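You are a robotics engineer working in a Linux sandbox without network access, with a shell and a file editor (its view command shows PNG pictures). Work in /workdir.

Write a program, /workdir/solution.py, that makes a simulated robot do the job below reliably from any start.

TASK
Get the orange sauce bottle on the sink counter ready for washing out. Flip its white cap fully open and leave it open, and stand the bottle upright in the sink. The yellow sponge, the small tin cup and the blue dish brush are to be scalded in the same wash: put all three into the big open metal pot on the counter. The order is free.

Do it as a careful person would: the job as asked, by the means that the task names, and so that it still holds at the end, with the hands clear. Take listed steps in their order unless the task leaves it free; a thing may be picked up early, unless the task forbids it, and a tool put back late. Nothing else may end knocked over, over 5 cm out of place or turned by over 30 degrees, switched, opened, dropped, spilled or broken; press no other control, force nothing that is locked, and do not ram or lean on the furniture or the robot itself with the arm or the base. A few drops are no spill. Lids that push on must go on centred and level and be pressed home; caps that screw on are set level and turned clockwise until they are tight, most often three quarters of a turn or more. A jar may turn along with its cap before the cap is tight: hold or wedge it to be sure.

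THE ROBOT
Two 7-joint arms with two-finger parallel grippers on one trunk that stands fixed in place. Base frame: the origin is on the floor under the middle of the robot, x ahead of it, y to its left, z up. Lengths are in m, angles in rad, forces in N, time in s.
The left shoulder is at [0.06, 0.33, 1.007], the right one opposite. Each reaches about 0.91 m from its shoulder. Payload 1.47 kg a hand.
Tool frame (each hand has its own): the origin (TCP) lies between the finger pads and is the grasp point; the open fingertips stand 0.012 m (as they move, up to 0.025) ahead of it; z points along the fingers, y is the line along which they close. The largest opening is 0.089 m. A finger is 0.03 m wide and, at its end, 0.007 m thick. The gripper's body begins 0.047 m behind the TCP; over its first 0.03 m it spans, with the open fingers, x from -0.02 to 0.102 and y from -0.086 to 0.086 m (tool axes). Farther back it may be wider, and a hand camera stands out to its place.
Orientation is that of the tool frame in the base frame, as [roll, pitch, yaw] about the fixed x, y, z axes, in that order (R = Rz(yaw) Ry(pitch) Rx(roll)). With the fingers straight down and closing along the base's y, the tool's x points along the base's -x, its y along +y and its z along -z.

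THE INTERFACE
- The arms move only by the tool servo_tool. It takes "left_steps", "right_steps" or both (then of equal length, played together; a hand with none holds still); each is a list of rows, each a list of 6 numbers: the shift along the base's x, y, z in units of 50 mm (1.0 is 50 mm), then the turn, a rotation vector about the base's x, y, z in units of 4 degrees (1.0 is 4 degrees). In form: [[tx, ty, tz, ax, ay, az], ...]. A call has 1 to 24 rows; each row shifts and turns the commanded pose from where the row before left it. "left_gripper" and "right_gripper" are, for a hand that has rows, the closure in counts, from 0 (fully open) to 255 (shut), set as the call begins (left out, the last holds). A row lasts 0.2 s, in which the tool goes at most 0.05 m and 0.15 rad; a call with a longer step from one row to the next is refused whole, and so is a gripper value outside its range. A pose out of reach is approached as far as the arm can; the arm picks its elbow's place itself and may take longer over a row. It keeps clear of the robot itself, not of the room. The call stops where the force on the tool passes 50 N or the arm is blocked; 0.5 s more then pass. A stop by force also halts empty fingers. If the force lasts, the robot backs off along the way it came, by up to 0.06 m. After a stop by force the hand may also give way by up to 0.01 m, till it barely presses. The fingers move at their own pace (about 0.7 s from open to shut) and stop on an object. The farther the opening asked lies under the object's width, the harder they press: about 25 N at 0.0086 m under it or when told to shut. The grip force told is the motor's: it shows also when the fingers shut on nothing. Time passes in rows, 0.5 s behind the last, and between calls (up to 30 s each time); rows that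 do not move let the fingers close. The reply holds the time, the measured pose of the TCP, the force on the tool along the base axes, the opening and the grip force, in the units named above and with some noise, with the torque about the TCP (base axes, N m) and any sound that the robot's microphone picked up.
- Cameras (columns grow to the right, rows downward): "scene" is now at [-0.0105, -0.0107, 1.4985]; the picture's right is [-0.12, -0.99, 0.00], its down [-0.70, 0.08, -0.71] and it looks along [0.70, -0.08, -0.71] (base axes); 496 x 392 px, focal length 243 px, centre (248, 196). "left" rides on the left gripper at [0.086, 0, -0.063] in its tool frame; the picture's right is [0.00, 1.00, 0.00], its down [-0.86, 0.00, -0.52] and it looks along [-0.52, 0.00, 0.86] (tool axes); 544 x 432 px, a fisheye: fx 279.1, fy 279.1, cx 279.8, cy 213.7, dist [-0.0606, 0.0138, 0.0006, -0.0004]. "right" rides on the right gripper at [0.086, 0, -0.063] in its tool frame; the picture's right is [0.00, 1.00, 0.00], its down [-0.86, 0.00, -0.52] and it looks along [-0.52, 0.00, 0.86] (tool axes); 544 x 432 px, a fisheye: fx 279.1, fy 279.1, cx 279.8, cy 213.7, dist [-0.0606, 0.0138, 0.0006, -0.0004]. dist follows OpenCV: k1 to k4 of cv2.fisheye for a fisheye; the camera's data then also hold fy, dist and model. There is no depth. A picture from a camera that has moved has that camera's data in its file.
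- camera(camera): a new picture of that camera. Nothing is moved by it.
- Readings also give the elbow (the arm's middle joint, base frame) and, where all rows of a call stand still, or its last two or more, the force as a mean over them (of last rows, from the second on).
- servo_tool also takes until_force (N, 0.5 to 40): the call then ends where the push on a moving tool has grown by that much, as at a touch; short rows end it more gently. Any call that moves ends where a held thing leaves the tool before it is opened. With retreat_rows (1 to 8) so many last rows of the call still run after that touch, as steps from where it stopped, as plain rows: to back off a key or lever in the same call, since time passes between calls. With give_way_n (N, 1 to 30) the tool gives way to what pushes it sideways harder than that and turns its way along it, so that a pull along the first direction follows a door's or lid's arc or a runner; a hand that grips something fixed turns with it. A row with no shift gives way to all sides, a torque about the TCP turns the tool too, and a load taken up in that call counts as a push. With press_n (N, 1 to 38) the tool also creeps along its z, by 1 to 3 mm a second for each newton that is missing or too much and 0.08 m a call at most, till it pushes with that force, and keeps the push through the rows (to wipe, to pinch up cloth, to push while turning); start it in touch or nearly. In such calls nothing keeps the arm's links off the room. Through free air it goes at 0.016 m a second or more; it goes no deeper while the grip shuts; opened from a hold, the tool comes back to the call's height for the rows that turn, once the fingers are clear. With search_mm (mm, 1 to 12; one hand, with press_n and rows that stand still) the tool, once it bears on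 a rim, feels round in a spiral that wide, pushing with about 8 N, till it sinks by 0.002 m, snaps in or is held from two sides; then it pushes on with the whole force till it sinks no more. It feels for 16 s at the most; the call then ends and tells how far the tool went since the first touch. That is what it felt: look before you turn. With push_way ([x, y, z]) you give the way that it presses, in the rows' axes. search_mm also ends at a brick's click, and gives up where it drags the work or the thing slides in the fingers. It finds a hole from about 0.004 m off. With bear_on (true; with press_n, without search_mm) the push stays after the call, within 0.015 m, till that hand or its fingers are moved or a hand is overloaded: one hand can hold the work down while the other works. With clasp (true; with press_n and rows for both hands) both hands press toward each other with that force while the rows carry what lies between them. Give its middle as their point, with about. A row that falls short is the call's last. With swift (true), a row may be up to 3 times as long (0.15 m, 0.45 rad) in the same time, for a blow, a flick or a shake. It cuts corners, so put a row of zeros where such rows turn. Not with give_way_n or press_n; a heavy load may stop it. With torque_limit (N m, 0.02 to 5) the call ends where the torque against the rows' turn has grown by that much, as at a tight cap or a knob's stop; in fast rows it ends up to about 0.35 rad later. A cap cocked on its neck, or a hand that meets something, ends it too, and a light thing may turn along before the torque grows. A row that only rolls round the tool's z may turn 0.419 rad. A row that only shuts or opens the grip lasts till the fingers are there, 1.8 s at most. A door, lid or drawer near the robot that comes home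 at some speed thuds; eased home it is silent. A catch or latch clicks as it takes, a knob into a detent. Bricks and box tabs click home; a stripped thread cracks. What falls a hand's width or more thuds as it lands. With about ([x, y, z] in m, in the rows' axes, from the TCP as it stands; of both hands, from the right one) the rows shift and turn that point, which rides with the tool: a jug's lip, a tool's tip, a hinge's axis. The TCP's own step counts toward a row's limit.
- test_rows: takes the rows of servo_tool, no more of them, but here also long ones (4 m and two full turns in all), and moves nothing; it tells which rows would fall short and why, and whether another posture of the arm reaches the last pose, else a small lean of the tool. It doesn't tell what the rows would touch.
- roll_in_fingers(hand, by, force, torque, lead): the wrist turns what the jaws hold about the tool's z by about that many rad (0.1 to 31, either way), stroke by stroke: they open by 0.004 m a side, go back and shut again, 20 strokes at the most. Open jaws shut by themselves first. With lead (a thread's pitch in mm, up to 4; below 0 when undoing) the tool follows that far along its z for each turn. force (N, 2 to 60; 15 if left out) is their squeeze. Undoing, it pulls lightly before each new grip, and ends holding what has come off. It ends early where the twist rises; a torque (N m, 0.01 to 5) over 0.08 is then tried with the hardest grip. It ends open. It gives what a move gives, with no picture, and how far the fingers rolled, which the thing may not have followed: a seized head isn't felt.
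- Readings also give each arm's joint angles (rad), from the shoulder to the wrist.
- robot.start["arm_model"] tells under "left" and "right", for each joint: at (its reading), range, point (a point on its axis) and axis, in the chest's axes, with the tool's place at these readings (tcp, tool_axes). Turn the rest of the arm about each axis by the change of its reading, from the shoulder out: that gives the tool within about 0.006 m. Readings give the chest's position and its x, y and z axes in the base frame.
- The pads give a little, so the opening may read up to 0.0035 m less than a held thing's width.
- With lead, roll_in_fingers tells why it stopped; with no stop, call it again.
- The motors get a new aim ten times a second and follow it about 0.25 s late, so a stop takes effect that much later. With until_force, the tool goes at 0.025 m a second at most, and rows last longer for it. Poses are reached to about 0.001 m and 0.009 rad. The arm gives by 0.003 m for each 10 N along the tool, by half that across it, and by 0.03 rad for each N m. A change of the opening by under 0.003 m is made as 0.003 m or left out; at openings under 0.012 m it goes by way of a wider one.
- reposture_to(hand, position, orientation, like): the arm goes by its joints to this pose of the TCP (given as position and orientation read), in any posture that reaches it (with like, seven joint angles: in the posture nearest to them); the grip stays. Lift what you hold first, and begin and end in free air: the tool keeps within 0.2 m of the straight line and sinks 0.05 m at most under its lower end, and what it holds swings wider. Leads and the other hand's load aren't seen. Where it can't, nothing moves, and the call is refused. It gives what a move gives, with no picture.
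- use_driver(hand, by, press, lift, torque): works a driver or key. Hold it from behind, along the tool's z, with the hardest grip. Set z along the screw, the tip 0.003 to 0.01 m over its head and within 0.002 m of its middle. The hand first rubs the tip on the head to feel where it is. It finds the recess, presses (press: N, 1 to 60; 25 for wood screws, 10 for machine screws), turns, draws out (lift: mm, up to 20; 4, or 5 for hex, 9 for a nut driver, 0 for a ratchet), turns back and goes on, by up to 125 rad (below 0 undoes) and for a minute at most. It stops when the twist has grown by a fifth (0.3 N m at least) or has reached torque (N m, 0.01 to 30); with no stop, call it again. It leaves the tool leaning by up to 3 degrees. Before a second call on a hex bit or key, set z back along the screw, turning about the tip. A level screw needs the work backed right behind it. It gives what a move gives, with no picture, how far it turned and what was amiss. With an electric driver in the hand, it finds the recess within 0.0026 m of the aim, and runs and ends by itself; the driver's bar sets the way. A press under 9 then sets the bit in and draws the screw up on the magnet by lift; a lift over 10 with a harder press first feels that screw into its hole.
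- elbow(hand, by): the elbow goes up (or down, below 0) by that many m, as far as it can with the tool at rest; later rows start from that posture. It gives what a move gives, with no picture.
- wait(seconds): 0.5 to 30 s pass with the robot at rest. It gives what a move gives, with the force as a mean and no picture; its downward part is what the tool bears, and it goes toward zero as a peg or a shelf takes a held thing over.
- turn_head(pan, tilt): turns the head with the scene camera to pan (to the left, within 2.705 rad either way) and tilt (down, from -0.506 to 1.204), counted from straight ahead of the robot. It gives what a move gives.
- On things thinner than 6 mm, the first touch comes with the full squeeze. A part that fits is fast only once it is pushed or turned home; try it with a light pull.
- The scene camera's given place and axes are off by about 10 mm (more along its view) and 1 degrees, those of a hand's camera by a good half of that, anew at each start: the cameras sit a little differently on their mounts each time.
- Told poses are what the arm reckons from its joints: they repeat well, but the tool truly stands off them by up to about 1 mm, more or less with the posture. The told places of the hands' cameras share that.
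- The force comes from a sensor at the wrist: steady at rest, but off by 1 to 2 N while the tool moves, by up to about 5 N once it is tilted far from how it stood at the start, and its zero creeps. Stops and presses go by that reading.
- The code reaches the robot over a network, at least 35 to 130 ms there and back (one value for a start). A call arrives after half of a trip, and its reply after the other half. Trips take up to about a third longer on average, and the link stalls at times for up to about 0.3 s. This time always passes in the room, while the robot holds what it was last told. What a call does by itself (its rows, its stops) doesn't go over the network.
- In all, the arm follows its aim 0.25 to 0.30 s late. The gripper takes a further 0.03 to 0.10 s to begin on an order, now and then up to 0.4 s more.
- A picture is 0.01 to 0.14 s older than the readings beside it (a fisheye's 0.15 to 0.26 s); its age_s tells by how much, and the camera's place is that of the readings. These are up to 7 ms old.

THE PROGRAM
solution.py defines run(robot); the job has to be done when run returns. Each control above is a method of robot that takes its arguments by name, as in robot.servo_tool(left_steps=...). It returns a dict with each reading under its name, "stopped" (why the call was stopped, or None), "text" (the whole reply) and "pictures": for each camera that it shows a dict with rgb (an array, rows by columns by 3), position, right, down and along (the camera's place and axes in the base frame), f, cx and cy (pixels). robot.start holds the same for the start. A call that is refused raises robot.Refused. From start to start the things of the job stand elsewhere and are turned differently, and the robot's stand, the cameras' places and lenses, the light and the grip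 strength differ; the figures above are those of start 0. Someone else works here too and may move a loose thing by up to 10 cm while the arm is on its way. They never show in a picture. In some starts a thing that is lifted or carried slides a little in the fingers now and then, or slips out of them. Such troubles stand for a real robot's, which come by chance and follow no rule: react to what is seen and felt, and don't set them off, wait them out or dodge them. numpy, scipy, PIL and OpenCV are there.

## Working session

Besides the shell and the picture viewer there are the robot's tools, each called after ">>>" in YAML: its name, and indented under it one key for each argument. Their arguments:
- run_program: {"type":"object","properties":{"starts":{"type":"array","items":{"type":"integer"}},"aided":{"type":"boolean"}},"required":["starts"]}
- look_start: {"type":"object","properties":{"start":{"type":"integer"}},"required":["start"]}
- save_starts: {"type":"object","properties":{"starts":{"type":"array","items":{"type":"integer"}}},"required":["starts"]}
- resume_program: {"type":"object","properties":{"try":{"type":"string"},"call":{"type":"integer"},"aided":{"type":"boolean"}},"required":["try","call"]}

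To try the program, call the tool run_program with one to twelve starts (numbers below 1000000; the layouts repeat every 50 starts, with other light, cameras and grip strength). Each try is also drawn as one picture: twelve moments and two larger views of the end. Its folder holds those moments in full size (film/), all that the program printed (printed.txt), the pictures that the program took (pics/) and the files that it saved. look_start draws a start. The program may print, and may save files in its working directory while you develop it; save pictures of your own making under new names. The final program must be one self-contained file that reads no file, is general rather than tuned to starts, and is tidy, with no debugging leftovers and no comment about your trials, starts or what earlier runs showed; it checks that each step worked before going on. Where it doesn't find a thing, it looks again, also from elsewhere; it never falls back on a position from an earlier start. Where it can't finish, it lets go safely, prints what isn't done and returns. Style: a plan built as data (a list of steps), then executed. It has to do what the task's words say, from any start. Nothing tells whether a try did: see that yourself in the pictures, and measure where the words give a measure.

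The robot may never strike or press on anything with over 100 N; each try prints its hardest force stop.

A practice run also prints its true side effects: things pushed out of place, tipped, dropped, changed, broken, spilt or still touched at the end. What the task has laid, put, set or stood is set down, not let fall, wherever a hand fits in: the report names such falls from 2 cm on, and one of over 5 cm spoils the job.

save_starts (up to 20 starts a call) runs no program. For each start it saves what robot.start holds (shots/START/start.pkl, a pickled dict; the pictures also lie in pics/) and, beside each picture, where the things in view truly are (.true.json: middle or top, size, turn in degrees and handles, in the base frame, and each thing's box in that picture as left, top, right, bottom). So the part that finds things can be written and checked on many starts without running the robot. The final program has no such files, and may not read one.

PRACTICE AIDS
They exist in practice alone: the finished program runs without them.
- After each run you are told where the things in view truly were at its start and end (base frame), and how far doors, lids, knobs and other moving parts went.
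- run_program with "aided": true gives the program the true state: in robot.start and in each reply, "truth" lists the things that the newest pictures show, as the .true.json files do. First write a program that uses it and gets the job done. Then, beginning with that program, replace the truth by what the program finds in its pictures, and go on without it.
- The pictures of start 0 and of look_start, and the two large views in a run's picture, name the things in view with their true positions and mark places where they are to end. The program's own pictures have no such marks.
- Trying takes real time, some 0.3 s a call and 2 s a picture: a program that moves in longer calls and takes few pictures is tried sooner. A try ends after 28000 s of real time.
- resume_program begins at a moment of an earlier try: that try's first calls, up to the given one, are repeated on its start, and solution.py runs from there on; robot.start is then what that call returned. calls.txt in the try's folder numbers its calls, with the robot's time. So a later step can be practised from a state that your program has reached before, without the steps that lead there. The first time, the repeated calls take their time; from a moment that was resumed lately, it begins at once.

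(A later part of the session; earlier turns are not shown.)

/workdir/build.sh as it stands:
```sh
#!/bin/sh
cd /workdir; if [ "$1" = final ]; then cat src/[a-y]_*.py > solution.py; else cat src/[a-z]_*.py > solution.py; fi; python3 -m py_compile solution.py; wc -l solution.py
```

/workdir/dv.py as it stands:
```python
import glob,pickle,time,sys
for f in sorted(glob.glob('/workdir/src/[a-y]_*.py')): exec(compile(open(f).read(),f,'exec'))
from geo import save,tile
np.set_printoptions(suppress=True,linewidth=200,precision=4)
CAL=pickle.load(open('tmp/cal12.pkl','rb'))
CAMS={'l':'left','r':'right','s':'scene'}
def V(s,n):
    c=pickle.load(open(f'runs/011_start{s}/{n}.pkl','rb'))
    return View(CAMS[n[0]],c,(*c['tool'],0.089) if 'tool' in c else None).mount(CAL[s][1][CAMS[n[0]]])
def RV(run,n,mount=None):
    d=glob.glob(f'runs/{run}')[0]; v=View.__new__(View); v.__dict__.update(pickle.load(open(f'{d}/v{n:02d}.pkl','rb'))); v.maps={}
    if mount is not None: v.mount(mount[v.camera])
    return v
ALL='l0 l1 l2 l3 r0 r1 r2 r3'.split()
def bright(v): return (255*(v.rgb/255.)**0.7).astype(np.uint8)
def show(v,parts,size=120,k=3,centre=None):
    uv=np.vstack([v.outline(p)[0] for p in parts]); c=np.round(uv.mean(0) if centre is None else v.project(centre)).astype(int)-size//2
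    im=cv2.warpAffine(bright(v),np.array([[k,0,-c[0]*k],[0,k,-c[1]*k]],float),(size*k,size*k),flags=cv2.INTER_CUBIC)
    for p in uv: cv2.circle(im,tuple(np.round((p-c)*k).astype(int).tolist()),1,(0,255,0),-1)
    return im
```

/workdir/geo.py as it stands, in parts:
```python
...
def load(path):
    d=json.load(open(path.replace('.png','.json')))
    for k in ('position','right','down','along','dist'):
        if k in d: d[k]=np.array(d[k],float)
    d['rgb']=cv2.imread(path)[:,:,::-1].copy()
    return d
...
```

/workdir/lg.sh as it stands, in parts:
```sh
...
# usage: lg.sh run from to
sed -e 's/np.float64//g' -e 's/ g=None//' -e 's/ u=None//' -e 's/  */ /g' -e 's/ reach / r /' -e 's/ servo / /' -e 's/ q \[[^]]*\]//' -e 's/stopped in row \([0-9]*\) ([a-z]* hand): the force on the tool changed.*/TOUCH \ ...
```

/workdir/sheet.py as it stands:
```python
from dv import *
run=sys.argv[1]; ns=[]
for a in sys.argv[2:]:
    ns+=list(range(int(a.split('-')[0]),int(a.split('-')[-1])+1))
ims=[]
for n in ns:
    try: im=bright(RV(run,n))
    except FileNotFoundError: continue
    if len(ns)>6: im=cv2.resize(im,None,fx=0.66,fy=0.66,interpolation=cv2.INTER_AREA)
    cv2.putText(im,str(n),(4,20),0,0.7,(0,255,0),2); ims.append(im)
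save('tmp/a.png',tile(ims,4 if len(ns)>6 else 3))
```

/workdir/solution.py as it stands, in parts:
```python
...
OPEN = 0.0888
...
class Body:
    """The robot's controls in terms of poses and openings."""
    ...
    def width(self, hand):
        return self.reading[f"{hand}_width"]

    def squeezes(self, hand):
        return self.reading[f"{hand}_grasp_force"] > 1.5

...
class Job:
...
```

>>> run_program:
  starts: [1,2,3,4,5,10,11,12]

```text
start 1: the program ran to its end; ended at 400 s after 185 calls; force stops 0; side effects: none; picture: runs/024_start1/film.png
truly, at the start (base frame, m): 
truly, at the end (base frame, m): burger sauce bottle flip lid middle [0.548, 0.285, 1.03], turned to -0.0 degrees (shut 0.0, open 150.0); burger sauce bottle middle [0.548, 0.285, 0.928], turned -97.0 degrees; kitchen sink top [0.768, -0.175, 0.703], turned 0.0 degrees; kitchen sponge middle [0.745, 0.231, 0.849]; stock pot middle [0.777, 0.185, 0.92], turned -50.0 degrees; tin cup middle [0.76, 0.139, 0.861], turned 11.0 degrees; dish brush middle [0.783, 0.19, 0.902], turned -47.0 degrees
truly, parts that move: burger sauce bottle flip lid turns from 0 (shut) to 150 (open) degrees: -0 at the start, -0 to -0 on the way, -0 at the end; kitchen tap turns from 0 (shut) to 180 (open) degrees: -0 at the start, -0 to -0 on the way, -0 at the end; tap spout turns from -45 (shut) to 45 (open) degrees: 0 at the start, 0 to 0 on the way, 0 at the end
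survey 61 [ 0.77 -0.17] bo [-0.22   0.459] 171 br [-0.207  0.271] 90 sp [-0.185 -0.221] -118 cu [-0.028  0.543] 0
DROP cup [-0.029  0.558  0.089]
Trouble in the step 'put the cup into the pot': test drop
survey 276 [ 0.77 -0.17] bo [-0.22   0.459] 171 br [-0.208  0.271] 90 cu [-0.028  0.557] 0
real 825 views 35

start 2: the program ran to its end; ended at 381 s after 184 calls; force stops 0; side effects: none; picture: runs/024_start2/film.png
truly, at the start (base frame, m): 
truly, at the end (base frame, m): burger sauce bottle flip lid middle [0.497, 0.188, 1.03], turned to -0.0 degrees (shut 0.0, open 150.0); burger sauce bottle middle [0.497, 0.188, 0.928], turned 96.0 degrees; kitchen sink top [0.718, -0.325, 0.703], turned 0.0 degrees; kitchen sponge middle [0.708, 0.086, 0.848]; stock pot middle [0.727, 0.035, 0.92], turned -50.0 degrees; tin cup middle [0.701, -0.011, 0.861], turned 133.0 degrees; dish brush middle [0.728, 0.038, 0.899], turned 10.0 degrees; printed tea towel middle [0.614, 0.4, 0.831], its own corners [[0.514, 0.242, 0.831], [0.521, 0.243, 0.833], [0.497, 0.54, 0.833], [0.497, 0.54, 0.831]], 52% lying open
truly, parts that move: burger sauce bottle flip lid turns from 0 (shut) to 150 (open) degrees: -0 at the start, -0 to -0 on the way, -0 at the end; kitchen tap turns from 0 (shut) to 180 (open) degrees: -0 at the start, -0 to -0 on the way, -0 at the end; tap spout turns from -45 (shut) to 45 (open) degrees: 0 at the start, 0 to 0 on the way, 0 at the end
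survey 61 [ 0.72 -0.33] bo [-0.221  0.515] -175 br [-0.206  0.275] 90 sp [-0.187 -0.217] 58 cu [-0.027  0.546] 0
DROP cup [-0.026  0.568  0.109]
Trouble in the step 'put the cup into the pot': test drop
survey 262 [ 0.72 -0.33] bo [-0.22   0.515] -174 br [-0.206  0.275] 90 cu, mouth up [-0.149  0.653] 0
real 860 views 35

start 3: the program ran to its end; ended at 379 s after 185 calls; force stops 0; side effects: none; picture: runs/024_start3/film.png
truly, at the start (base frame, m): 
truly, at the end (base frame, m): burger sauce bottle flip lid middle [0.492, 0.252, 1.03], turned to -0.0 degrees (shut 0.0, open 150.0); burger sauce bottle middle [0.492, 0.252, 0.928], turned -85.0 degrees; kitchen sink top [0.718, -0.225, 0.703], turned 0.0 degrees; kitchen sponge middle [0.697, 0.185, 0.848]; stock pot middle [0.726, 0.135, 0.92], turned -50.0 degrees; tin cup middle [0.718, 0.096, 0.872], turned -166.0 degrees; dish brush middle [0.728, 0.136, 0.904], turned 33.0 degrees; printed tea towel middle [0.614, 0.5, 0.831], its own corners [[0.514, 0.342, 0.831], [0.522, 0.343, 0.833], [0.497, 0.64, 0.833], [0.497, 0.639, 0.831]], 52% lying open; tap spout middle [0.75, -0.438, 1.177], turned to 0.0 degrees (shut -45.0, open 45.0); kitchen tap middle [0.75, -0.412, 1.04], turned to -0.0 degrees (shut 0.0, open 180.0)
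truly, parts that move: burger sauce bottle flip lid turns from 0 (shut) to 150 (open) degrees: -0 at the start, -0 to -0 on the way, -0 at the end; tap spout turns from -45 (shut) to 45 (open) degrees: 0 at the start, 0 to 0 on the way, 0 at the end; kitchen tap turns from 0 (shut) to 180 (open) degrees: -0 at the start, -0 to -0 on the way, -0 at the end
survey 59 [ 0.72 -0.22] bo [-0.224  0.476] -175 br [-0.206  0.272] 90 sp [-0.186 -0.217] 60 cu [-0.027  0.541] 0
DROP cup [-0.025  0.558  0.069]
Trouble in the step 'put the cup into the pot': test drop
survey 255 [ 0.72 -0.22] bo [-0.224  0.476] -175 br [-0.206  0.272] 90 cu, on its side [0.102 0.592] 140
real 871 views 35

start 4: the program ran to its end; ended at 374 s after 184 calls; force stops 0; side effects: none; picture: runs/024_start4/film.png
truly, at the start (base frame, m): 
truly, at the end (base frame, m): burger sauce bottle flip lid middle [0.43, 0.28, 1.03], turned to -0.0 degrees (shut 0.0, open 150.0); burger sauce bottle middle [0.43, 0.28, 0.928], turned 0.0 degrees; kitchen sink top [0.618, -0.225, 0.703], turned 0.0 degrees; kitchen sponge middle [0.602, 0.185, 0.848]; stock pot middle [0.627, 0.135, 0.92], turned -50.0 degrees; tin cup middle [0.607, 0.091, 0.861], turned -19.0 degrees; dish brush middle [0.631, 0.136, 0.907], turned -120.0 degrees; tap spout middle [0.65, -0.438, 1.177], turned to 0.0 degrees (shut -45.0, open 45.0); kitchen tap middle [0.65, -0.412, 1.04], turned to -0.0 degrees (shut 0.0, open 180.0); printed tea towel middle [0.514, 0.5, 0.831], its own corners [[0.414, 0.342, 0.831], [0.422, 0.343, 0.833], [0.397, 0.64, 0.833], [0.397, 0.639, 0.831]], 52% lying open
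truly, parts that move: burger sauce bottle flip lid turns from 0 (shut) to 150 (open) degrees: -0 at the start, -0 to -0 on the way, -0 at the end; tap spout turns from -45 (shut) to 45 (open) degrees: 0 at the start, 0 to 0 on the way, 0 at the end; kitchen tap turns from 0 (shut) to 180 (open) degrees: -0 at the start, -0 to -0 on the way, -0 at the end
survey 61 [ 0.62 -0.23] bo [-0.189  0.506] 90 br [-0.224  0.286] -87 sp [-0.189 -0.217] 59 cu [-0.029  0.544] 0
DROP cup [-0.036  0.571  0.122]
Trouble in the step 'put the cup into the pot': test drop
survey 260 [ 0.62 -0.23] bo [-0.189  0.506] 87 br [-0.224  0.286] -87 cu [-0.005  0.566] 0
real 844 views 35

start 5: the program ran to its end; ended at 400 s after 186 calls; force stops 0; side effects: none; picture: runs/024_start5/film.png
truly, at the start (base frame, m): 
truly, at the end (base frame, m): burger sauce bottle flip lid middle [0.53, 0.18, 1.03], turned to -0.0 degrees (shut 0.0, open 150.0); burger sauce bottle middle [0.53, 0.18, 0.928], turned 0.0 degrees; kitchen sink top [0.718, -0.325, 0.703], turned 0.0 degrees; kitchen sponge middle [0.704, 0.081, 0.848]; stock pot middle [0.724, 0.034, 0.92], turned -50.0 degrees; tin cup middle [0.704, -0.013, 0.872], turned 174.0 degrees; dish brush middle [0.728, 0.031, 0.906], turned 22.0 degrees; printed tea towel middle [0.614, 0.4, 0.831], its own corners [[0.514, 0.242, 0.831], [0.522, 0.243, 0.833], [0.497, 0.54, 0.833], [0.497, 0.54, 0.831]], 52% lying open
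truly, parts that move: burger sauce bottle flip lid turns from 0 (shut) to 150 (open) degrees: -0 at the start, -0 to -0 on the way, -0 at the end; kitchen tap turns from 0 (shut) to 180 (open) degrees: -0 at the start, -0 to -0 on the way, -0 at the end; tap spout turns from -45 (shut) to 45 (open) degrees: 0 at the start, 0 to 0 on the way, 0 at the end
survey 60 [ 0.72 -0.32] bo [-0.188  0.503] 88 br [-0.215  0.281] 91 sp [-0.186 -0.217] -120 cu [-0.029  0.542] 0
DROP cup [-0.029  0.565  0.108]
Trouble in the step 'put the cup into the pot': test drop
survey 271 [ 0.72 -0.32] bo [-0.188  0.504] -92 br [-0.215  0.28 ] 91 cu, on its side [0.081 0.709] 172
real 908 views 35

start 10: the program ran to its end; ended at 379 s after 182 calls; force stops 0; side effects: none; picture: runs/024_start10/film.png
truly, at the start (base frame, m): 
truly, at the end (base frame, m): burger sauce bottle flip lid middle [0.53, 0.23, 1.03], turned to -0.0 degrees (shut 0.0, open 150.0); burger sauce bottle middle [0.53, 0.23, 0.928], turned 0.0 degrees; kitchen sink top [0.718, -0.275, 0.703], turned 0.0 degrees; kitchen sponge middle [0.703, 0.134, 0.848]; stock pot middle [0.727, 0.085, 0.92], turned -50.0 degrees; tin cup middle [0.705, 0.04, 0.861], turned 51.0 degrees; dish brush middle [0.734, 0.09, 0.902], turned -46.0 degrees; printed tea towel middle [0.614, 0.45, 0.831], its own corners [[0.514, 0.292, 0.831], [0.522, 0.293, 0.833], [0.497, 0.59, 0.833], [0.497, 0.589, 0.831]], 52% lying open; tap spout middle [0.75, -0.488, 1.177], turned to 0.0 degrees (shut -45.0, open 45.0)
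truly, parts that move: burger sauce bottle flip lid turns from 0 (shut) to 150 (open) degrees: -0 at the start, -0 to -0 on the way, -0 at the end; tap spout turns from -45 (shut) to 45 (open) degrees: 0 at the start, 0 to 0 on the way, 0 at the end; kitchen tap turns from 0 (shut) to 180 (open) degrees: -0 at the start, -0 to -0 on the way, -0 at the end
survey 59 [ 0.72 -0.27] bo [-0.186  0.504] 92 br [-0.214  0.318] 90 sp [-0.184 -0.22 ] 60 cu [-0.027  0.54 ] 0
Trouble in the step 'put the cup into the pot': the left arm didn't get there: stopped in row 5 (left hand): the held thing left the tool; the commanded pose is now the measured one
survey 259 [ 0.72 -0.27] bo [-0.186  0.503] -88 br [-0.214  0.318] 91 cu [-0.002  0.543] 0
real 771 views 35

start 11: the program ran to its end; ended at 370 s after 160 calls; force stops 0; side effects: none; picture: runs/024_start11/film.png
truly, at the start (base frame, m): 
truly, at the end (base frame, m): burger sauce bottle flip lid middle [0.492, 0.155, 1.03], turned to -0.0 degrees (shut 0.0, open 150.0); burger sauce bottle middle [0.492, 0.155, 0.928], turned 78.0 degrees; kitchen sink top [0.718, -0.325, 0.703], turned 0.0 degrees; kitchen sponge middle [0.706, 0.086, 0.848]; stock pot middle [0.728, 0.035, 0.92], turned -50.0 degrees; tin cup middle [0.912, 0.168, 0.857], turned 143.0 degrees; dish brush middle [0.729, 0.034, 0.9], turned 8.0 degrees; printed tea towel middle [0.614, 0.4, 0.831], its own corners [[0.514, 0.242, 0.831], [0.522, 0.243, 0.833], [0.497, 0.54, 0.833], [0.497, 0.539, 0.831]], 52% lying open
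truly, parts that move: burger sauce bottle flip lid turns from 0 (shut) to 150 (open) degrees: -0 at the start, -0 to -0 on the way, -0 at the end; kitchen tap turns from 0 (shut) to 180 (open) degrees: -0 at the start, -0 to -0 on the way, -0 at the end; tap spout turns from -45 (shut) to 45 (open) degrees: 0 at the start, 0 to 0 on the way, 0 at the end
survey 61 [ 0.72 -0.32] bo [-0.227  0.48 ] 167 br [-0.208  0.271] 90 sp [-0.187 -0.217] 60 cu [-0.03   0.543] 0
DROP cup [-0.024  0.541  0.125]
Trouble in the step 'put the cup into the pot': test drop
survey 263 [ 0.72 -0.32] bo [-0.227  0.48 ] 167 br [-0.208  0.272] 90 cu, mouth up [0.186 0.499] 0
Trouble in the step 'put the cup into the pot': neither hand can move the cup to a better place
Trouble in the step 'put the cup into the pot': neither hand can move the cup to a better place
Not done: put the cup into the pot
real 860 views 31

start 12: the program ran to its end; ended at 368 s after 184 calls; force stops 0; side effects: none; picture: runs/024_start12/film.png
truly, at the start (base frame, m): 
truly, at the end (base frame, m): burger sauce bottle flip lid middle [0.396, 0.21, 1.03], turned to -0.0 degrees (shut 0.0, open 150.0); burger sauce bottle middle [0.396, 0.21, 0.928], turned 97.0 degrees; kitchen sink top [0.618, -0.275, 0.703], turned 0.0 degrees; kitchen sponge middle [0.605, 0.139, 0.848]; stock pot middle [0.627, 0.085, 0.92], turned -50.0 degrees; tin cup middle [0.607, 0.041, 0.861], turned -73.0 degrees; dish brush middle [0.629, 0.086, 0.906], turned 55.0 degrees; tap spout middle [0.65, -0.488, 1.177], turned to 0.0 degrees (shut -45.0, open 45.0); printed tea towel middle [0.514, 0.45, 0.831], its own corners [[0.414, 0.292, 0.831], [0.422, 0.293, 0.833], [0.397, 0.59, 0.833],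 [0.397, 0.589, 0.831]], 52% lying open; kitchen tap middle [0.65, -0.462, 1.04], turned to -0.0 degrees (shut 0.0, open 180.0)
truly, parts that move: burger sauce bottle flip lid turns from 0 (shut) to 150 (open) degrees: -0 at the start, -0 to -0 on the way, -0 at the end; tap spout turns from -45 (shut) to 45 (open) degrees: 0 at the start, 0 to 0 on the way, 0 at the end; kitchen tap turns from 0 (shut) to 180 (open) degrees: -0 at the start, -0 to -0 on the way, -0 at the end
survey 59 [ 0.62 -0.27] bo [-0.222  0.483] -174 br [-0.207  0.272] 90 sp [-0.187 -0.219] 60 cu [-0.026  0.541] 0
DROP cup [-0.032  0.572  0.13 ]
Trouble in the step 'put the cup into the pot': test drop
survey 256 [ 0.62 -0.27] bo [-0.222  0.483] -174 br [-0.207  0.272] 90 cu [0.029 0.56 ] 0
real 860 views 35
```

```bash
cd /workdir; ./build.sh; grep -n "SURVEY" runs/024_start5/log.txt | cut -c1-90; n=$(grep -n "CARRY left cup" runs/024_start5/log.txt | tail -1 | cut -d: -f1); sed -n "$n,\$p" runs/024_start5/log.txt | sed -e 's/np.float64//g' -e 's/ g=None//' -e 's/ u=None//' -e 's/  */ /g' -e 's/ q \[[^]]*\]//' -e 's/stopped in row \([0-9]*\) ([a-z]* hand): the force on the tool changed.*/TOUCH \1/' | cut -c1-170; python3 sheet.py 024_start5 28-35
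```

```text
1687 solution.py
28:SURVEY sink [ 0.718  -0.324   0.8282] pot [0.0074 0.3565 0.    ] {'left': array([ 4.6, 
141:SURVEY sink [ 0.718  -0.324   0.8282] pot [0.0075 0.3569 0.    ] {'left': array([ 4.6,
CARRY left cup, on its side [0.7993 0.3848 0.8282] yaw 172.4 lid 0 
 grasp [0.7984 0.3849 0.8725] side -8 turn -12 lean [ -1. -10.] reach 0.009 
 end [0.7067 0.0034 0.879 ] side -86 turn -66 lean [-26. 6.] reach 0.003 tilt 17
 291.5 servo left n=1 g=0 -> [0.3599 0.4003 1.1502] side 0 turn -20 lean [ -0. -31.] reach 0.300 F [0.2, 0.3, 0.5] w 0.0887 gf 0.0
 295.8 servo left n=14 -> [0.743 0.3811 1.0767] side 4 turn -0 lean [ 2. -22.] reach 0.052 F [-0.2, 0.3, 0.6] w 0.0887 gf 0.1
 view 28 left
CONFIRM cup, on its side [0.7996 0.3838 0.8282] yaw 173.5 lid 0 shift [ 0.3 -0.9 0. ] 1.1 cert [(1.02)]
WATCH [('bottle', 0.0, False, 0.0), ('brush', 0.1, False, 0.0)]
POTLEFT False
 299.1 servo left n=5 -> [0.7868 0.3862 0.9412] side -8 turn -13 lean [ -1. -10.] reach 0.006 F [-0.1, 0.4, 0.4] w 0.0887 gf 0.1
 view 29 left
CONFIRM cup, on its side [0.7998 0.3836 0.8282] yaw 174.2 lid 0 shift [ 0.1 -0.2 0. ] 0.7 cert [(1.0), (0.56)]
 force left [-0.02 0.52 0.32]
 302.6 servo left n=1 -> [0.7889 0.3843 0.9271] side -6 turn -11 lean [ -1. -10.] reach 0.007 F [0.0, 0.4, 0.0] w 0.0887 gf 0.1
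 306.5 servo left n=12 u=4.0 -> [0.7987 0.383 0.873 ] side -6 turn -10 lean [ -1. -10.] reach 0.010 F [-0.1, 0.2, 0.3] w 0.0887 gf 0.1
 308.0 servo left n=1 g=255 -> [0.7987 0.3832 0.8731] side -6 turn -10 lean [ -1. -10.] reach 0.010 F [0.1, 0.3, 0.3] w 0.0805 gf 24.8
 309.5 servo left n=4 -> [0.799 0.383 0.8876] side -6 turn -10 lean [ -1. -10.] reach 0.007 F [0.0, 0.3, -0.3] w 0.0805 gf 24.9
 315.1 servo left n=24 -> [0.7511 0.1636 1.0818] side -42 turn -31 lean [-13. -15.] reach 0.009 F [-0.1, 0.9, -0.9] w 0.0805 gf 24.1
 318.2 servo left n=12 -> [0.717 0.0175 1.0825] side -85 turn -66 lean [-27. -12.] reach 0.011 F [-0.2, 1.0, -1.5] w 0.0805 gf 24.5
 view 30 left
POTLEFT False
 force left [-0.37 0.86 -1.37]
 326.1 servo left n=24 u=3.0 -> [0.7241 0.0155 0.9721] side -86 turn -66 lean [-24. -4.] reach 0.008 F [-0.4, 0.9, -1.1] w 0.0805 gf 25.0
 330.6 servo left n=19 u=3.0 -> [0.7062 0.0041 0.8911] side -86 turn -66 lean [-26. 6.] reach 0.001 F [-0.1, 0.5, -1.4] w 0.0799 gf 24.2
 332.8 servo left n=13 u=3.0 -> [0.7068 0.003 0.8816] side -86 turn -66 lean [-25. 6.] reach 0.001 F [-0.2, 0.5, -0.2] w 0.0799 gf 25.1 TOUCH 7
 333.9 servo left n=1 g=0 -> [0.7068 0.003 0.8815] side -86 turn -66 lean [-25. 6.] reach 0.001 F [-0.5, 0.6, -0.8] w 0.0887 gf 0.0
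 337.9 servo left n=16 -> [0.7165 0.0172 1.0828] side -85 turn -66 lean [-27. -12.] reach 0.012 F [-0.6, 0.9, -0.9] w 0.0887 gf 0.1
SET cup, on its side [ 0.7017 -0.0096 0.8322] yaw 94.7 lid 0
 view 31 left
INPOT cup True cup, on its side [ 0.705 -0.0127 0.8322] yaw 84.5 lid 0
CARRY left brush [ 0.5027 -0.0435 0.8282] yaw 91.0 lid 0 
 grasp [ 0.5029 -0.0509 0.8622] side 91 turn 139 lean [35. 1.] reach 0.014 
 end [0.7202 0.0304 0.9344] side 29 turn 52 lean [-10. -4.] reach -0.000 tilt 38
 343.1 servo left n=1 g=97 -> [0.7164 0.017 1.0826] side -85 turn -66 lean [-27. -12.] reach 0.012 F [-0.6, 0.6, -0.9] w 0.0547 gf 0.0
 348.6 servo left n=24 -> [ 0.486 -0.0781 1.0575] side 40 turn 90 lean [ 13. -14.] reach 0.050 F [0.4, -0.2, 0.5] w 0.0547 gf 0.0
 349.7 servo left n=2 -> [ 0.4673 -0.0872 1.059 ] side 50 turn 103 lean [ 17. -14.] reach 0.043 F [0.2, -0.4, 0.9] w 0.0547 gf 0.0
 view 32 left
CONFIRM brush [ 0.5016 -0.0425 0.8282] yaw 90.9 lid 0 shift [-1.2 1. 0. ] -0.2 cert [(0.73)]
WATCH [('bottle', 0.21, False, 0.52)]
POTLEFT False
 353.6 servo left n=9 -> [ 0.5031 -0.0905 0.9201] side 93 turn 143 lean [29. -5.] reach 0.008 F [0.8, -1.1, 1.4] w 0.0547 gf 0.1
 view 33 left
CONFIRM brush [ 0.5021 -0.0422 0.8282] yaw 90.8 lid 0 shift [0.6 0.2 0. ] -0.1 cert [(0.71), (0.58)]
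 force left [ 0.67 -0.87 1.51]
 357.2 servo left n=1 -> [ 0.503 -0.0813 0.9082] side 92 turn 142 lean [31. -3.] reach 0.006 F [0.8, -0.9, 1.3] w 0.0547 gf 0.1
 360.3 servo left n=12 u=4.0 -> [ 0.5021 -0.0504 0.8626] side 91 turn 139 lean [35. 1.] reach 0.015 F [0.6, -1.2, 1.6] w 0.0547 gf 0.1
 361.6 servo left n=1 g=255 -> [ 0.5022 -0.0503 0.8624] side 91 turn 139 lean [35. 1.] reach 0.015 F [1.1, -1.2, 1.6] w 0.0209 gf 24.4
 363.0 servo left n=4 -> [ 0.502 -0.0503 0.878 ] side 91 turn 139 lean [35. 1.] reach 0.013 F [1.0, -1.1, 0.7] w 0.0209 gf 24.8
 368.5 servo left n=24 -> [ 0.6075 -0.0082 1.1509] side 80 turn 118 lean [ 7. -22.] reach 0.019 F [-0.2, -0.2, 0.1] w 0.0209 gf 24.8
 372.5 servo left n=16 -> [0.7155 0.0404 1.1215] side 30 turn 50 lean [-18. -17.] reach 0.007 F [-0.7, 0.7, -1.4] w 0.0209 gf 25.2
 view 34 left
POTLEFT False
 force left [-0.73 0.61 -1.15]
 380.5 servo left n=24 u=3.0 -> [0.7201 0.0361 1.0225] side 29 turn 50 lean [-16. -8.] reach 0.006 F [-0.7, 0.7, -1.0] w 0.0209 gf 24.5
 385.0 servo left n=19 u=3.0 -> [0.7201 0.0307 0.9465] side 30 turn 52 lean [-10. -4.] reach -0.002 F [-0.1, 0.7, -0.5] w 0.0209 gf 25.0
 387.4 servo left n=13 u=3.0 -> [0.7207 0.0308 0.9333] side 30 turn 52 lean [-10. -4.] reach -0.000 F [0.7, 0.8, -1.1] w 0.0209 gf 25.0 TOUCH 9
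 388.6 servo left n=1 g=97 -> [0.7206 0.0309 0.9343] side 30 turn 52 lean [-10. -4.] reach -0.000 F [-0.4, 0.5, 0.0] w 0.0556 gf 0.0
 392.5 servo left n=16 -> [0.715 0.0404 1.1224] side 30 turn 50 lean [-19. -17.] reach 0.008 F [-0.5, 0.5, -0.5] w 0.0556 gf 0.1
SET brush [0.711 0.0189 0.8322] yaw 22.2 lid 0
 view 35 left
INPOT brush True brush [0.711 0.0189 0.8322] yaw 22.2 lid 0
 398.6 servo left n=17 -> [0.3602 0.4011 1.1493] side 0 turn -19 lean [ 0. -31.] reach 0.300 F [-0.2, 0.1, 0.5] w 0.0556 gf 0.0
 399.6 repos left n=0 -> [0.3603 0.3998 1.1503] side -0 turn -20 lean [ -0. -31.] reach 0.299 F [-0.4, 0.0, 0.5] w 0.0556 gf 0.0
```

View /workdir/tmp/a.png

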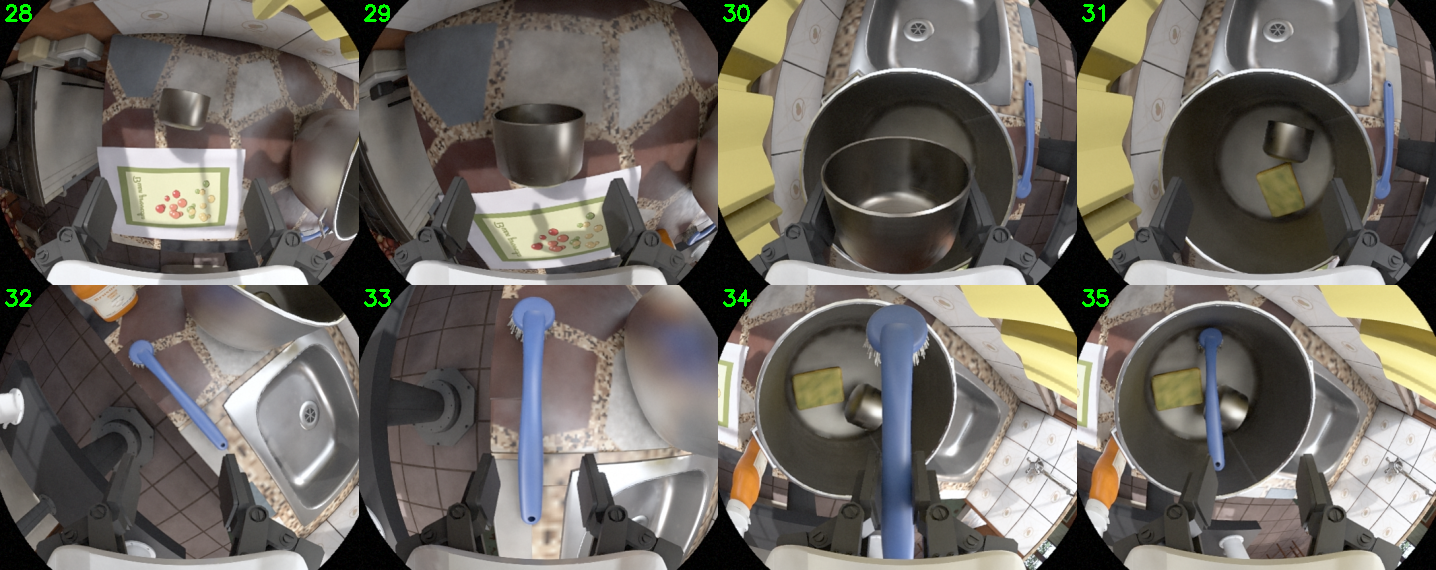

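```bash
cd /workdir; cat > tmp/zz_bottle.py <<'E'


import random as _rnd
_done = set()
_c2 = Body.call
_state = {'armed': None}
_carry2 = Job.carry
def carry(self, hand, load, way, *a, **k):
    if load.thing.name == 'bottle' and hand not in _done:
        _done.add(hand); _state['armed'] = _rnd.SystemRandom().choice(['lift', 'move']); _state['room'] = self.room
    _carry2(self, hand, load, way, *a, **k)
Job.carry = carry
def call(self, control, **a):
    h = 'left' if 'left_steps' in a else 'right' if 'right_steps' in a else None
    if _state['armed'] and h and self.squeezes(h) and 0.035 < self.width(h) < 0.044 and f'{h}_gripper' not in a:
        rows = a[f'{h}_steps']
        if _state['armed'] == 'lift' or len(rows) > 10:
            print('SLIP', h, _state['armed']); k = len(rows) if _state['armed'] == 'lift' else 7; _state['armed'] = None
            _c2(self, control, **{**a, f'{h}_steps': rows[:k]})
            _c2(self, control, **{f'{h}_steps': [[0.0] * 6], f'{h}_gripper': round(255 * (1 - 0.0435 / OPEN))})
            r = _c2(self, control, **{f'{h}_steps': [[0.0] * 6], f'{h}_gripper': 255})
            return _c2(self, control, **{**a, f'{h}_steps': rows[k:]}) if rows[k:] else r
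    return _c2(self, control, **a)
Body.call = call
E
./build.sh; cat tmp/zz_bottle.py >> solution.py; python3 -m py_compile solution.py
```

```text
1687 solution.py
```

>>> run_program:
  starts: [13,14,15,17,19,8]

```text
start 13: the program ran to its end; ended at 711 s after 390 calls; force stops 0; side effects: none; picture: runs/025_start13/film.png
truly, at the start (base frame, m): 
truly, at the end (base frame, m): burger sauce bottle flip lid middle [0.723, -0.218, 0.907], turned to 150.0 degrees (shut 0.0, open 150.0); burger sauce bottle middle [0.684, -0.227, 0.802], turned -77.0 degrees; kitchen sink top [0.718, -0.225, 0.703], turned 0.0 degrees; kitchen sponge middle [0.699, 0.182, 0.848]; stock pot middle [0.727, 0.135, 0.92], turned -50.0 degrees; tin cup middle [0.708, 0.089, 0.861], turned 10.0 degrees; dish brush middle [0.728, 0.138, 0.905], turned 18.0 degrees; printed tea towel middle [0.614, 0.5, 0.831], its own corners [[0.514, 0.342, 0.831], [0.522, 0.343, 0.833], [0.497, 0.64, 0.833], [0.497, 0.639, 0.831]], 52% lying open; tap spout middle [0.75, -0.438, 1.177], turned to 0.0 degrees (shut -45.0, open 45.0); kitchen tap middle [0.75, -0.412, 1.04], turned to -0.0 degrees (shut 0.0, open 180.0)
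truly, parts that move: burger sauce bottle flip lid turns from 0 (shut) to 150 (open) degrees: -0 at the start, -0 to 150 on the way, 150 at the end; tap spout turns from -45 (shut) to 45 (open) degrees: 0 at the start, 0 to 0 on the way, 0 at the end; kitchen tap turns from 0 (shut) to 180 (open) degrees: -0 at the start, -0 to -0 on the way, -0 at the end
survey 62 [ 0.72 -0.23] bo [-0.232  0.504] 166 br [-0.208  0.273] 90 sp [-0.186 -0.218] 61 cu [-0.029  0.542] 0
cap -14 0.0
SLIP left lift
Trouble in the step 'flip the cap fully open': the bottle has slipped
survey 374 [ 0.72 -0.23] bo [-0.233  0.504] 168
cap -12 0.0
cap -139 153.0
SLIP right lift
Trouble in the step 'stand the bottle in the sink': the bottle has slipped
survey 637 [ 0.72 -0.23] bo [-0.195  0.25 ] -143
cap -166 156.0
real 1244 views 64

start 14: the program ran to its end; ended at 798 s after 437 calls; force stops 0; side effects: none; picture: runs/025_start14/film.png
truly, at the start (base frame, m): 
truly, at the end (base frame, m): burger sauce bottle flip lid middle [0.674, -0.27, 0.907], turned to 150.0 degrees (shut 0.0, open 150.0); burger sauce bottle middle [0.635, -0.277, 0.802], turned -79.0 degrees; kitchen sink top [0.668, -0.275, 0.703], turned 0.0 degrees; kitchen sponge middle [0.659, 0.134, 0.848]; stock pot middle [0.677, 0.085, 0.92], turned -50.0 degrees; tin cup middle [0.657, 0.038, 0.861], turned -5.0 degrees; dish brush middle [0.659, 0.086, 0.934], turned 1.0 degrees; printed tea towel middle [0.564, 0.45, 0.831], its own corners [[0.464, 0.292, 0.831], [0.472, 0.293, 0.833], [0.447, 0.59, 0.833], [0.447, 0.589, 0.831]], 52% lying open; tap spout middle [0.7, -0.488, 1.177], turned to 0.0 degrees (shut -45.0, open 45.0); kitchen tap middle [0.7, -0.462, 1.04], turned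 to -0.0 degrees (shut 0.0, open 180.0)
truly, parts that move: burger sauce bottle flip lid turns from 0 (shut) to 150 (open) degrees: -0 at the start, -0 to 150 on the way, 150 at the end; tap spout turns from -45 (shut) to 45 (open) degrees: 0 at the start, 0 to 0 on the way, 0 at the end; kitchen tap turns from 0 (shut) to 180 (open) degrees: -0 at the start, -0 to -0 on the way, -0 at the end
survey 61 [ 0.67 -0.28] bo [-0.225  0.48 ] -168 br [-0.207  0.274] 90 sp [-0.186 -0.22 ] 59 cu [-0.027  0.544] 0
Trouble in the step 'put the brush into the pot': the brush isn't where it was
survey 301 [ 0.67 -0.28] bo [-0.225  0.48 ] -168 br [-0.212  0.234] 90
cap 15 0.0
SLIP left move
Trouble in the step 'flip the cap fully open': the bottle has touched something
survey 462 [ 0.67 -0.28] bo [-0.217  0.442] 162
cap -18 0.0
cap -140 150.0
SLIP right lift
Trouble in the step 'stand the bottle in the sink': the bottle has slipped
survey 723 [ 0.67 -0.28] bo [-0.189  0.301] -143
cap -168 150.0
real 1355 views 75

start 15: the program ran to its end; ended at 721 s after 390 calls; force stops 0; side effects: none; picture: runs/025_start15/film.png
truly, at the start (base frame, m): 
truly, at the end (base frame, m): burger sauce bottle flip lid middle [0.719, -0.216, 0.908], turned to 150.0 degrees (shut 0.0, open 150.0); burger sauce bottle middle [0.681, -0.225, 0.802], turned -77.0 degrees; kitchen sink top [0.718, -0.225, 0.703], turned 0.0 degrees; kitchen sponge middle [0.699, 0.183, 0.848]; stock pot middle [0.727, 0.135, 0.92], turned -50.0 degrees; tin cup middle [0.706, 0.084, 0.861], turned -1.0 degrees; dish brush middle [0.728, 0.138, 0.905], turned 19.0 degrees; printed tea towel middle [0.614, 0.5, 0.831], its own corners [[0.514, 0.342, 0.831], [0.522, 0.343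, 0.833], [0.497, 0.64, 0.833], [0.497, 0.639, 0.831]], 52% lying open; tap spout middle [0.75, -0.438, 1.177], turned to 0.0 degrees (shut -45.0, open 45.0); kitchen tap middle [0.75, -0.412, 1.04], turned to -0.0 degrees (shut 0.0, open 180.0)
truly, parts that move: burger sauce bottle flip lid turns from 0 (shut) to 150 (open) degrees: -0 at the start, -0 to 150 on the way, 150 at the end; tap spout turns from -45 (shut) to 45 (open) degrees: 0 at the start, 0 to 0 on the way, 0 at the end; kitchen tap turns from 0 (shut) to 180 (open) degrees: -0 at the start, -0 to -0 on the way, -0 at the end
survey 63 [ 0.72 -0.22] bo [-0.216  0.473] -178 br [-0.205  0.271] 90 sp [-0.186 -0.216] 61 cu [-0.026  0.541] 0
cap 4 0.0
SLIP left move
Trouble in the step 'flip the cap fully open': the bottle has touched something
survey 386 [ 0.72 -0.22] bo [-0.211  0.443] 160
cap -17 0.0
cap -140 153.0
SLIP right lift
Trouble in the step 'stand the bottle in the sink': the bottle has slipped
survey 648 [ 0.72 -0.22] bo [-0.187  0.24 ] -142
cap -167 150.0
real 1239 views 64

start 17: the program ran to its end; ended at 696 s after 393 calls; force stops 0; side effects: none; picture: runs/025_start17/film.png
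truly, at the start (base frame, m): 
truly, at the end (base frame, m): burger sauce bottle flip lid middle [0.673, -0.318, 0.907], turned to 150.0 degrees (shut 0.0, open 150.0); burger sauce bottle middle [0.634, -0.324, 0.802], turned -81.0 degrees; kitchen sink top [0.668, -0.325, 0.703], turned 0.0 degrees; kitchen sponge middle [0.657, 0.084, 0.848]; stock pot middle [0.677, 0.035, 0.92], turned -50.0 degrees; tin cup middle [0.651, -0.012, 0.861], turned 3.0 degrees; dish brush middle [0.675, 0.039, 0.906], turned -120.0 degrees; printed tea towel middle [0.564, 0.4, 0.831], its own corners [[0.464, 0.242, 0.831], [0.472, 0.243, 0.833], [0.447, 0.54, 0.833], [0.447, 0.539, 0.831]], 52% lying open; tap spout middle [0.7, -0.538, 1.177], turned to 0.0 degrees (shut -45.0, open 45.0); kitchen tap middle [0.7, -0.512, 1.04], turned to -0.0 degrees (shut 0.0, open 180.0)
truly, parts that move: burger sauce bottle flip lid turns from 0 (shut) to 150 (open) degrees: -0 at the start, -0 to 150 on the way, 150 at the end; tap spout turns from -45 (shut) to 45 (open) degrees: 0 at the start, 0 to 0 on the way, 0 at the end; kitchen tap turns from 0 (shut) to 180 (open) degrees: -0 at the start, -0 to -0 on the way, -0 at the end
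survey 58 [ 0.67 -0.32] bo [-0.187  0.501] -91 br [-0.238  0.232] 90 sp [-0.185 -0.221] 58 cu [-0.027  0.539] 0
cap -89 0.0
SLIP left lift
Trouble in the step 'flip the cap fully open': the bottle has slipped
survey 379 [ 0.67 -0.32] bo [-0.187  0.502] 90
cap -90 0.0
cap -138 150.0
SLIP right move
Trouble in the step 'stand the bottle in the sink': the bottle has touched something
survey 632 [ 0.67 -0.32] bo [-0.165  0.293] -146
cap -170 150.0
real 1218 views 64

start 19: the program ran to its end; ended at 695 s after 393 calls; force stops 0; side effects: none; picture: runs/025_start19/film.png
truly, at the start (base frame, m): 
truly, at the end (base frame, m): burger sauce bottle flip lid middle [0.72, -0.319, 0.908], turned to 150.0 degrees (shut 0.0, open 150.0); burger sauce bottle middle [0.681, -0.324, 0.802], turned -82.0 degrees; kitchen sink top [0.718, -0.325, 0.703], turned 0.0 degrees; kitchen sponge middle [0.708, 0.084, 0.848]; stock pot middle [0.727, 0.035, 0.92], turned -50.0 degrees; tin cup middle [0.697, -0.014, 0.861], turned -31.0 degrees; dish brush middle [0.728, 0.029, 0.903], turned 6.0 degrees; printed tea towel middle [0.614, 0.4, 0.831], its own corners [[0.514, 0.242, 0.831], [0.522, 0.243, 0.833], [0.497, 0.54, 0.833], [0.497, 0.539, 0.831]], 52% lying open
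truly, parts that move: burger sauce bottle flip lid turns from 0 (shut) to 150 (open) degrees: -0 at the start, -0 to 150 on the way, 150 at the end; kitchen tap turns from 0 (shut) to 180 (open) degrees: -0 at the start, -0 to -0 on the way, -0 at the end; tap spout turns from -45 (shut) to 45 (open) degrees: 0 at the start, 0 to 0 on the way, 0 at the end
survey 59 [ 0.72 -0.32] bo [-0.235  0.508] 176 br [-0.207  0.273] 90 sp [-0.185 -0.222] 61 cu [-0.028  0.542] 0
cap -3 0.0
SLIP left move
Trouble in the step 'flip the cap fully open': the bottle has touched something
survey 374 [ 0.72 -0.32] bo [-0.234  0.48 ] 154
cap -25 0.0
cap -140 138.0
SLIP right move
Trouble in the step 'stand the bottle in the sink': the bottle has touched something
survey 628 [ 0.72 -0.32] bo [-0.169  0.305] -145
cap -171 153.0
real 1201 views 64

start 8: the program ran to its end; ended at 715 s after 396 calls; force stops 0; side effects: none; picture: runs/025_start8/film.png
truly, at the start (base frame, m): 
truly, at the end (base frame, m): burger sauce bottle flip lid middle [0.673, -0.215, 0.908], turned to 150.0 degrees (shut 0.0, open 150.0); burger sauce bottle middle [0.635, -0.225, 0.802], turned -75.0 degrees; kitchen sink top [0.668, -0.225, 0.703], turned 0.0 degrees; kitchen sponge middle [0.649, 0.184, 0.848]; stock pot middle [0.677, 0.135, 0.92], turned -50.0 degrees; tin cup middle [0.655, 0.084, 0.861], turned -3.0 degrees; dish brush middle [0.681, 0.137, 0.901], turned -49.0 degrees; tap spout middle [0.7, -0.438, 1.177], turned to 0.0 degrees (shut -45.0, open 45.0); printed tea towel middle [0.564, 0.5, 0.831], its own corners [[0.464, 0.342, 0.831], [0.472, 0.343, 0.833], [0.447, 0.64, 0.833], [0.447, 0.639, 0.831]], 52% lying open; kitchen tap middle [0.7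, -0.412, 1.04], turned to -0.0 degrees (shut 0.0, open 180.0)
truly, parts that move: burger sauce bottle flip lid turns from 0 (shut) to 150 (open) degrees: -0 at the start, -0 to 150 on the way, 150 at the end; tap spout turns from -45 (shut) to 45 (open) degrees: 0 at the start, 0 to 0 on the way, 0 at the end; kitchen tap turns from 0 (shut) to 180 (open) degrees: -0 at the start, -0 to -0 on the way, -0 at the end
survey 59 [ 0.67 -0.23] bo [-0.226  0.499] -177 br [-0.206  0.274] 90 sp [-0.186 -0.218] 60 cu [-0.025  0.543] 0
cap 3 0.0
SLIP left lift
Trouble in the step 'flip the cap fully open': the bottle has slipped
survey 378 [ 0.67 -0.23] bo [-0.226  0.498] -177
cap 4 0.0
cap -138 153.0
SLIP right lift
Trouble in the step 'stand the bottle in the sink': the bottle has slipped
survey 645 [ 0.67 -0.23] bo [-0.19  0.25] -139
cap -165 153.0
real 1237 views 64
```

```bash
cd /workdir; grep -n "CARRY\|SET\|INPOT\|TROUBLE\|    grasp\|    end" runs/025_start14/log.txt | sed -n '1,32p' | cut -c1-150; n=$(grep -n "CARRY left brush" runs/025_start14/log.txt | tail -1 | cut -d: -f1); sed -n "$n,$((n+32))p" runs/025_start14/log.txt | sed -e 's/np.float64//g' -e 's/ g=None//' -e 's/ u=None//' -e 's/  */ /g' -e 's/ q \[[^]]*\]//' -e 's/stopped in row \([0-9]*\) ([a-z]* hand): the force on the tool changed.*/TOUCH \1/' | cut -c1-170; v=$(grep -B1 "INPOT brush" runs/025_start14/log.txt | head -1 | awk '{print $2}'); python3 sheet.py 025_start14 $((v-2))-$v
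```

```text
33:CARRY right sponge [ 0.4819 -0.4979  0.8307] yaw 58.7 lid 0 
34:    grasp [ 0.4922 -0.4808  0.8588] side 59 turn 78 lean [ 0. -0.] reach 0.246 
35:    end [ 0.457  -0.175   0.8588] side 90 turn 69 lean [ 0. -0.] reach 0.276 tilt 0
58:SET sponge [ 0.4569 -0.1939  0.8307] yaw 90.4 lid 0
59:CARRY left sponge [ 0.4569 -0.1939  0.8307] yaw 90.4 lid 0 
60:    grasp [ 0.4569 -0.1939  0.8588] side -90 turn -37 lean [ 0. -0.] reach 0.050 
61:    end [0.6583 0.1308 0.8693] side -65 turn -44 lean [9. 3.] reach 0.047 tilt 10
88:SET sponge [0.6579 0.1356 0.8347] yaw 115.0 lid 0
90:INPOT sponge True sponge [0.6579 0.1356 0.8347] yaw 115.0 lid 0
91:CARRY left cup [0.6411 0.2657 0.8307] yaw 0.0 lid 0 
92:    grasp [0.6416 0.267  0.8719] side 70 turn 71 lean [-14.   5.] reach 0.100 
93:    end [0.6572 0.0398 0.8776] side 66 turn 87 lean [-16.   8.] reach 0.035 tilt 3
118:SET cup [0.6557 0.0369 0.8347] yaw -3.9 lid 0
120:INPOT cup True cup [0.6578 0.0374 0.8347] yaw 0.0 lid 0
121:CARRY left brush [ 0.461  -0.004   0.8307] yaw 90.0 lid 0 
122:    grasp [ 0.461  -0.0123  0.8644] side 90 turn 140 lean [40.  0.] reach 0.055 
123:    end [0.68   0.0851 0.9274] side 0 turn 23 lean [-0. -9.] reach 0.065 tilt 31
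133:TROUBLE the brush isn't where it was
167:CARRY left brush [ 0.4564 -0.0443  0.8307] yaw 90.1 lid 0 
168:    grasp [ 0.4564 -0.0526  0.8644] side 90 turn 142 lean [40.  0.] reach 0.026 
169:    end [0.6802 0.0851 0.9274] side 0 turn 23 lean [-0. -9.] reach 0.065 tilt 31
194:SET brush [0.6705 0.085  0.8347] yaw 0.2 lid 0
196:INPOT brush True brush [0.6705 0.085  0.8347] yaw 0.2 lid 0
205:CARRY left bottle [0.4435 0.2017 0.8307] yaw 15.4 lid 0 
206:    grasp [0.4435 0.2017 1.0287] side 15 turn 34 lean [ 0. -0.] reach 0.216 
207:    end [0.481  0.021  1.0287] side -142 turn -106 lean [ 0. -0.] reach 0.119 tilt 0
229:TROUBLE the bottle has touched something
273:CARRY left bottle [0.4505 0.1641 0.8307] yaw -18.0 lid 0 
274:    grasp [0.4505 0.1641 1.0287] side -18 turn 5 lean [ 0. -0.] reach 0.200 
275:    end [0.481  0.021  1.0287] side -142 turn -106 lean [ 0. -0.] reach 0.119 tilt 0
301:SET bottle [0.4823 0.0201 0.8307] yaw -141.8 lid 0
374:CARRY right bottle [0.4821 0.0193 0.8307] yaw -140.2 lid 150 
CARRY left brush [ 0.4564 -0.0443 0.8307] yaw 90.1 lid 0 
 grasp [ 0.4564 -0.0526 0.8644] side 90 turn 142 lean [40. 0.] reach 0.026 
 end [0.6802 0.0851 0.9274] side 0 turn 23 lean [-0. -9.] reach 0.065 tilt 31
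 310.6 servo left n=1 g=97 -> [0.3601 0.4 1.1495] side 0 turn -19 lean [ -0. -31.] reach 0.301 F [0.1, 0.3, 0.1] w 0.0548 gf 0.1
 315.1 servo left n=18 -> [ 0.4431 -0.0989 1.0597] side 76 turn 130 lean [21. -5.] reach 0.007 F [0.4, 0.3, -0.1] w 0.0548 gf 0.1
 view 32 left
CONFIRM brush [ 0.4564 -0.0437 0.8307] yaw 89.9 lid 0 shift [0. 0.6 0. ] -0.2 cert [(0.38)]
WATCH [('bottle', 0.06, False, 0.23)]
POTLEFT False
 318.1 servo left n=5 -> [ 0.4564 -0.0974 0.9176] side 93 turn 147 lean [33. -5.] reach 0.014 F [0.5, 0.3, 0.4] w 0.0548 gf 0.1
 view 33 left
CONFIRM brush [ 0.4565 -0.0436 0.8307] yaw 89.8 lid 0 shift [0.1 0.2 0. ] -0.0 cert [(0.38), (0.31)]
 force left [0.61 0.33 0.29]
 321.4 servo left n=1 -> [ 0.4569 -0.0879 0.9073] side 91 turn 145 lean [36. -4.] reach 0.013 F [0.6, 0.3, 0.3] w 0.0548 gf 0.1
 324.6 servo left n=12 u=4.0 -> [ 0.4564 -0.0522 0.8636] side 90 turn 142 lean [40. 0.] reach 0.027 F [0.9, 0.3, 0.0] w 0.0548 gf 0.0
 325.8 servo left n=1 g=255 -> [ 0.4566 -0.0522 0.8639] side 90 turn 142 lean [40. 0.] reach 0.026 F [0.8, 0.1, -0.1] w 0.0176 gf 24.7
 327.2 servo left n=4 -> [ 0.4563 -0.0523 0.8794] side 90 turn 142 lean [40. 0.] reach 0.025 F [0.7, 0.3, -0.6] w 0.0176 gf 24.7
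 332.8 servo left n=24 -> [0.5706 0.0207 1.1257] side 59 turn 97 lean [ 16. -14.] reach 0.021 F [0.3, 0.2, -0.6] w 0.0176 gf 25.1
 336.8 servo left n=16 -> [0.6714 0.0894 1.1269] side 0 turn 22 lean [ -3. -12.] reach 0.008 F [0.0, 0.0, -0.7] w 0.0176 gf 24.3
 view 34 left
POTLEFT False
 force left [ 0.04 0.25 -0.61]
 344.6 servo left n=24 u=3.0 -> [0.6796 0.0858 1.0237] side 0 turn 22 lean [-1. -3.] reach 0.009 F [-0.2, 0.2, -0.5] w 0.0176 gf 24.9
 348.8 servo left n=18 u=3.0 -> [0.6797 0.0854 0.9386] side 0 turn 23 lean [ 0. -9.] reach 0.061 F [0.6, 0.5, -0.1] w 0.0176 gf 25.0
 350.2 servo left n=12 u=3.0 -> [0.6807 0.085 0.9366] side 0 turn 23 lean [ 0. -9.] reach 0.061 F [0.2, 0.1, 0.9] w 0.0176 gf 24.9 TOUCH 4
 351.4 servo left n=1 g=97 -> [0.6807 0.085 0.9366] side 0 turn 23 lean [ 0. -9.] reach 0.061 F [0.0, 0.1, 0.4] w 0.0552 gf 0.0
 355.1 servo left n=15 -> [0.6708 0.0898 1.1271] side 0 turn 22 lean [ -3. -13.] reach 0.010 F [0.1, 0.3, -0.2] w 0.0552 gf 0.1
SET brush [0.6705 0.085 0.8347] yaw 0.2 lid 0
 view 35 left
INPOT brush True brush [0.6705 0.085 0.8347] yaw 0.2 lid 0
 358.7 servo left n=9 -> [0.4316 0.1986 1.133 ] side 11 turn 31 lean [ 0. -0.] reach 0.150 F [-0.1, 0.3, 0.0] w 0.0552 gf 0.1
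 view 36 left
 361.9 servo left n=7 -> [0.3506 0.1831 1.089 ] side 12 turn 61 lean [ 9. -44.] reach 0.355 F [0.3, 0.2, -0.1] w 0.0552 gf 0.0
```

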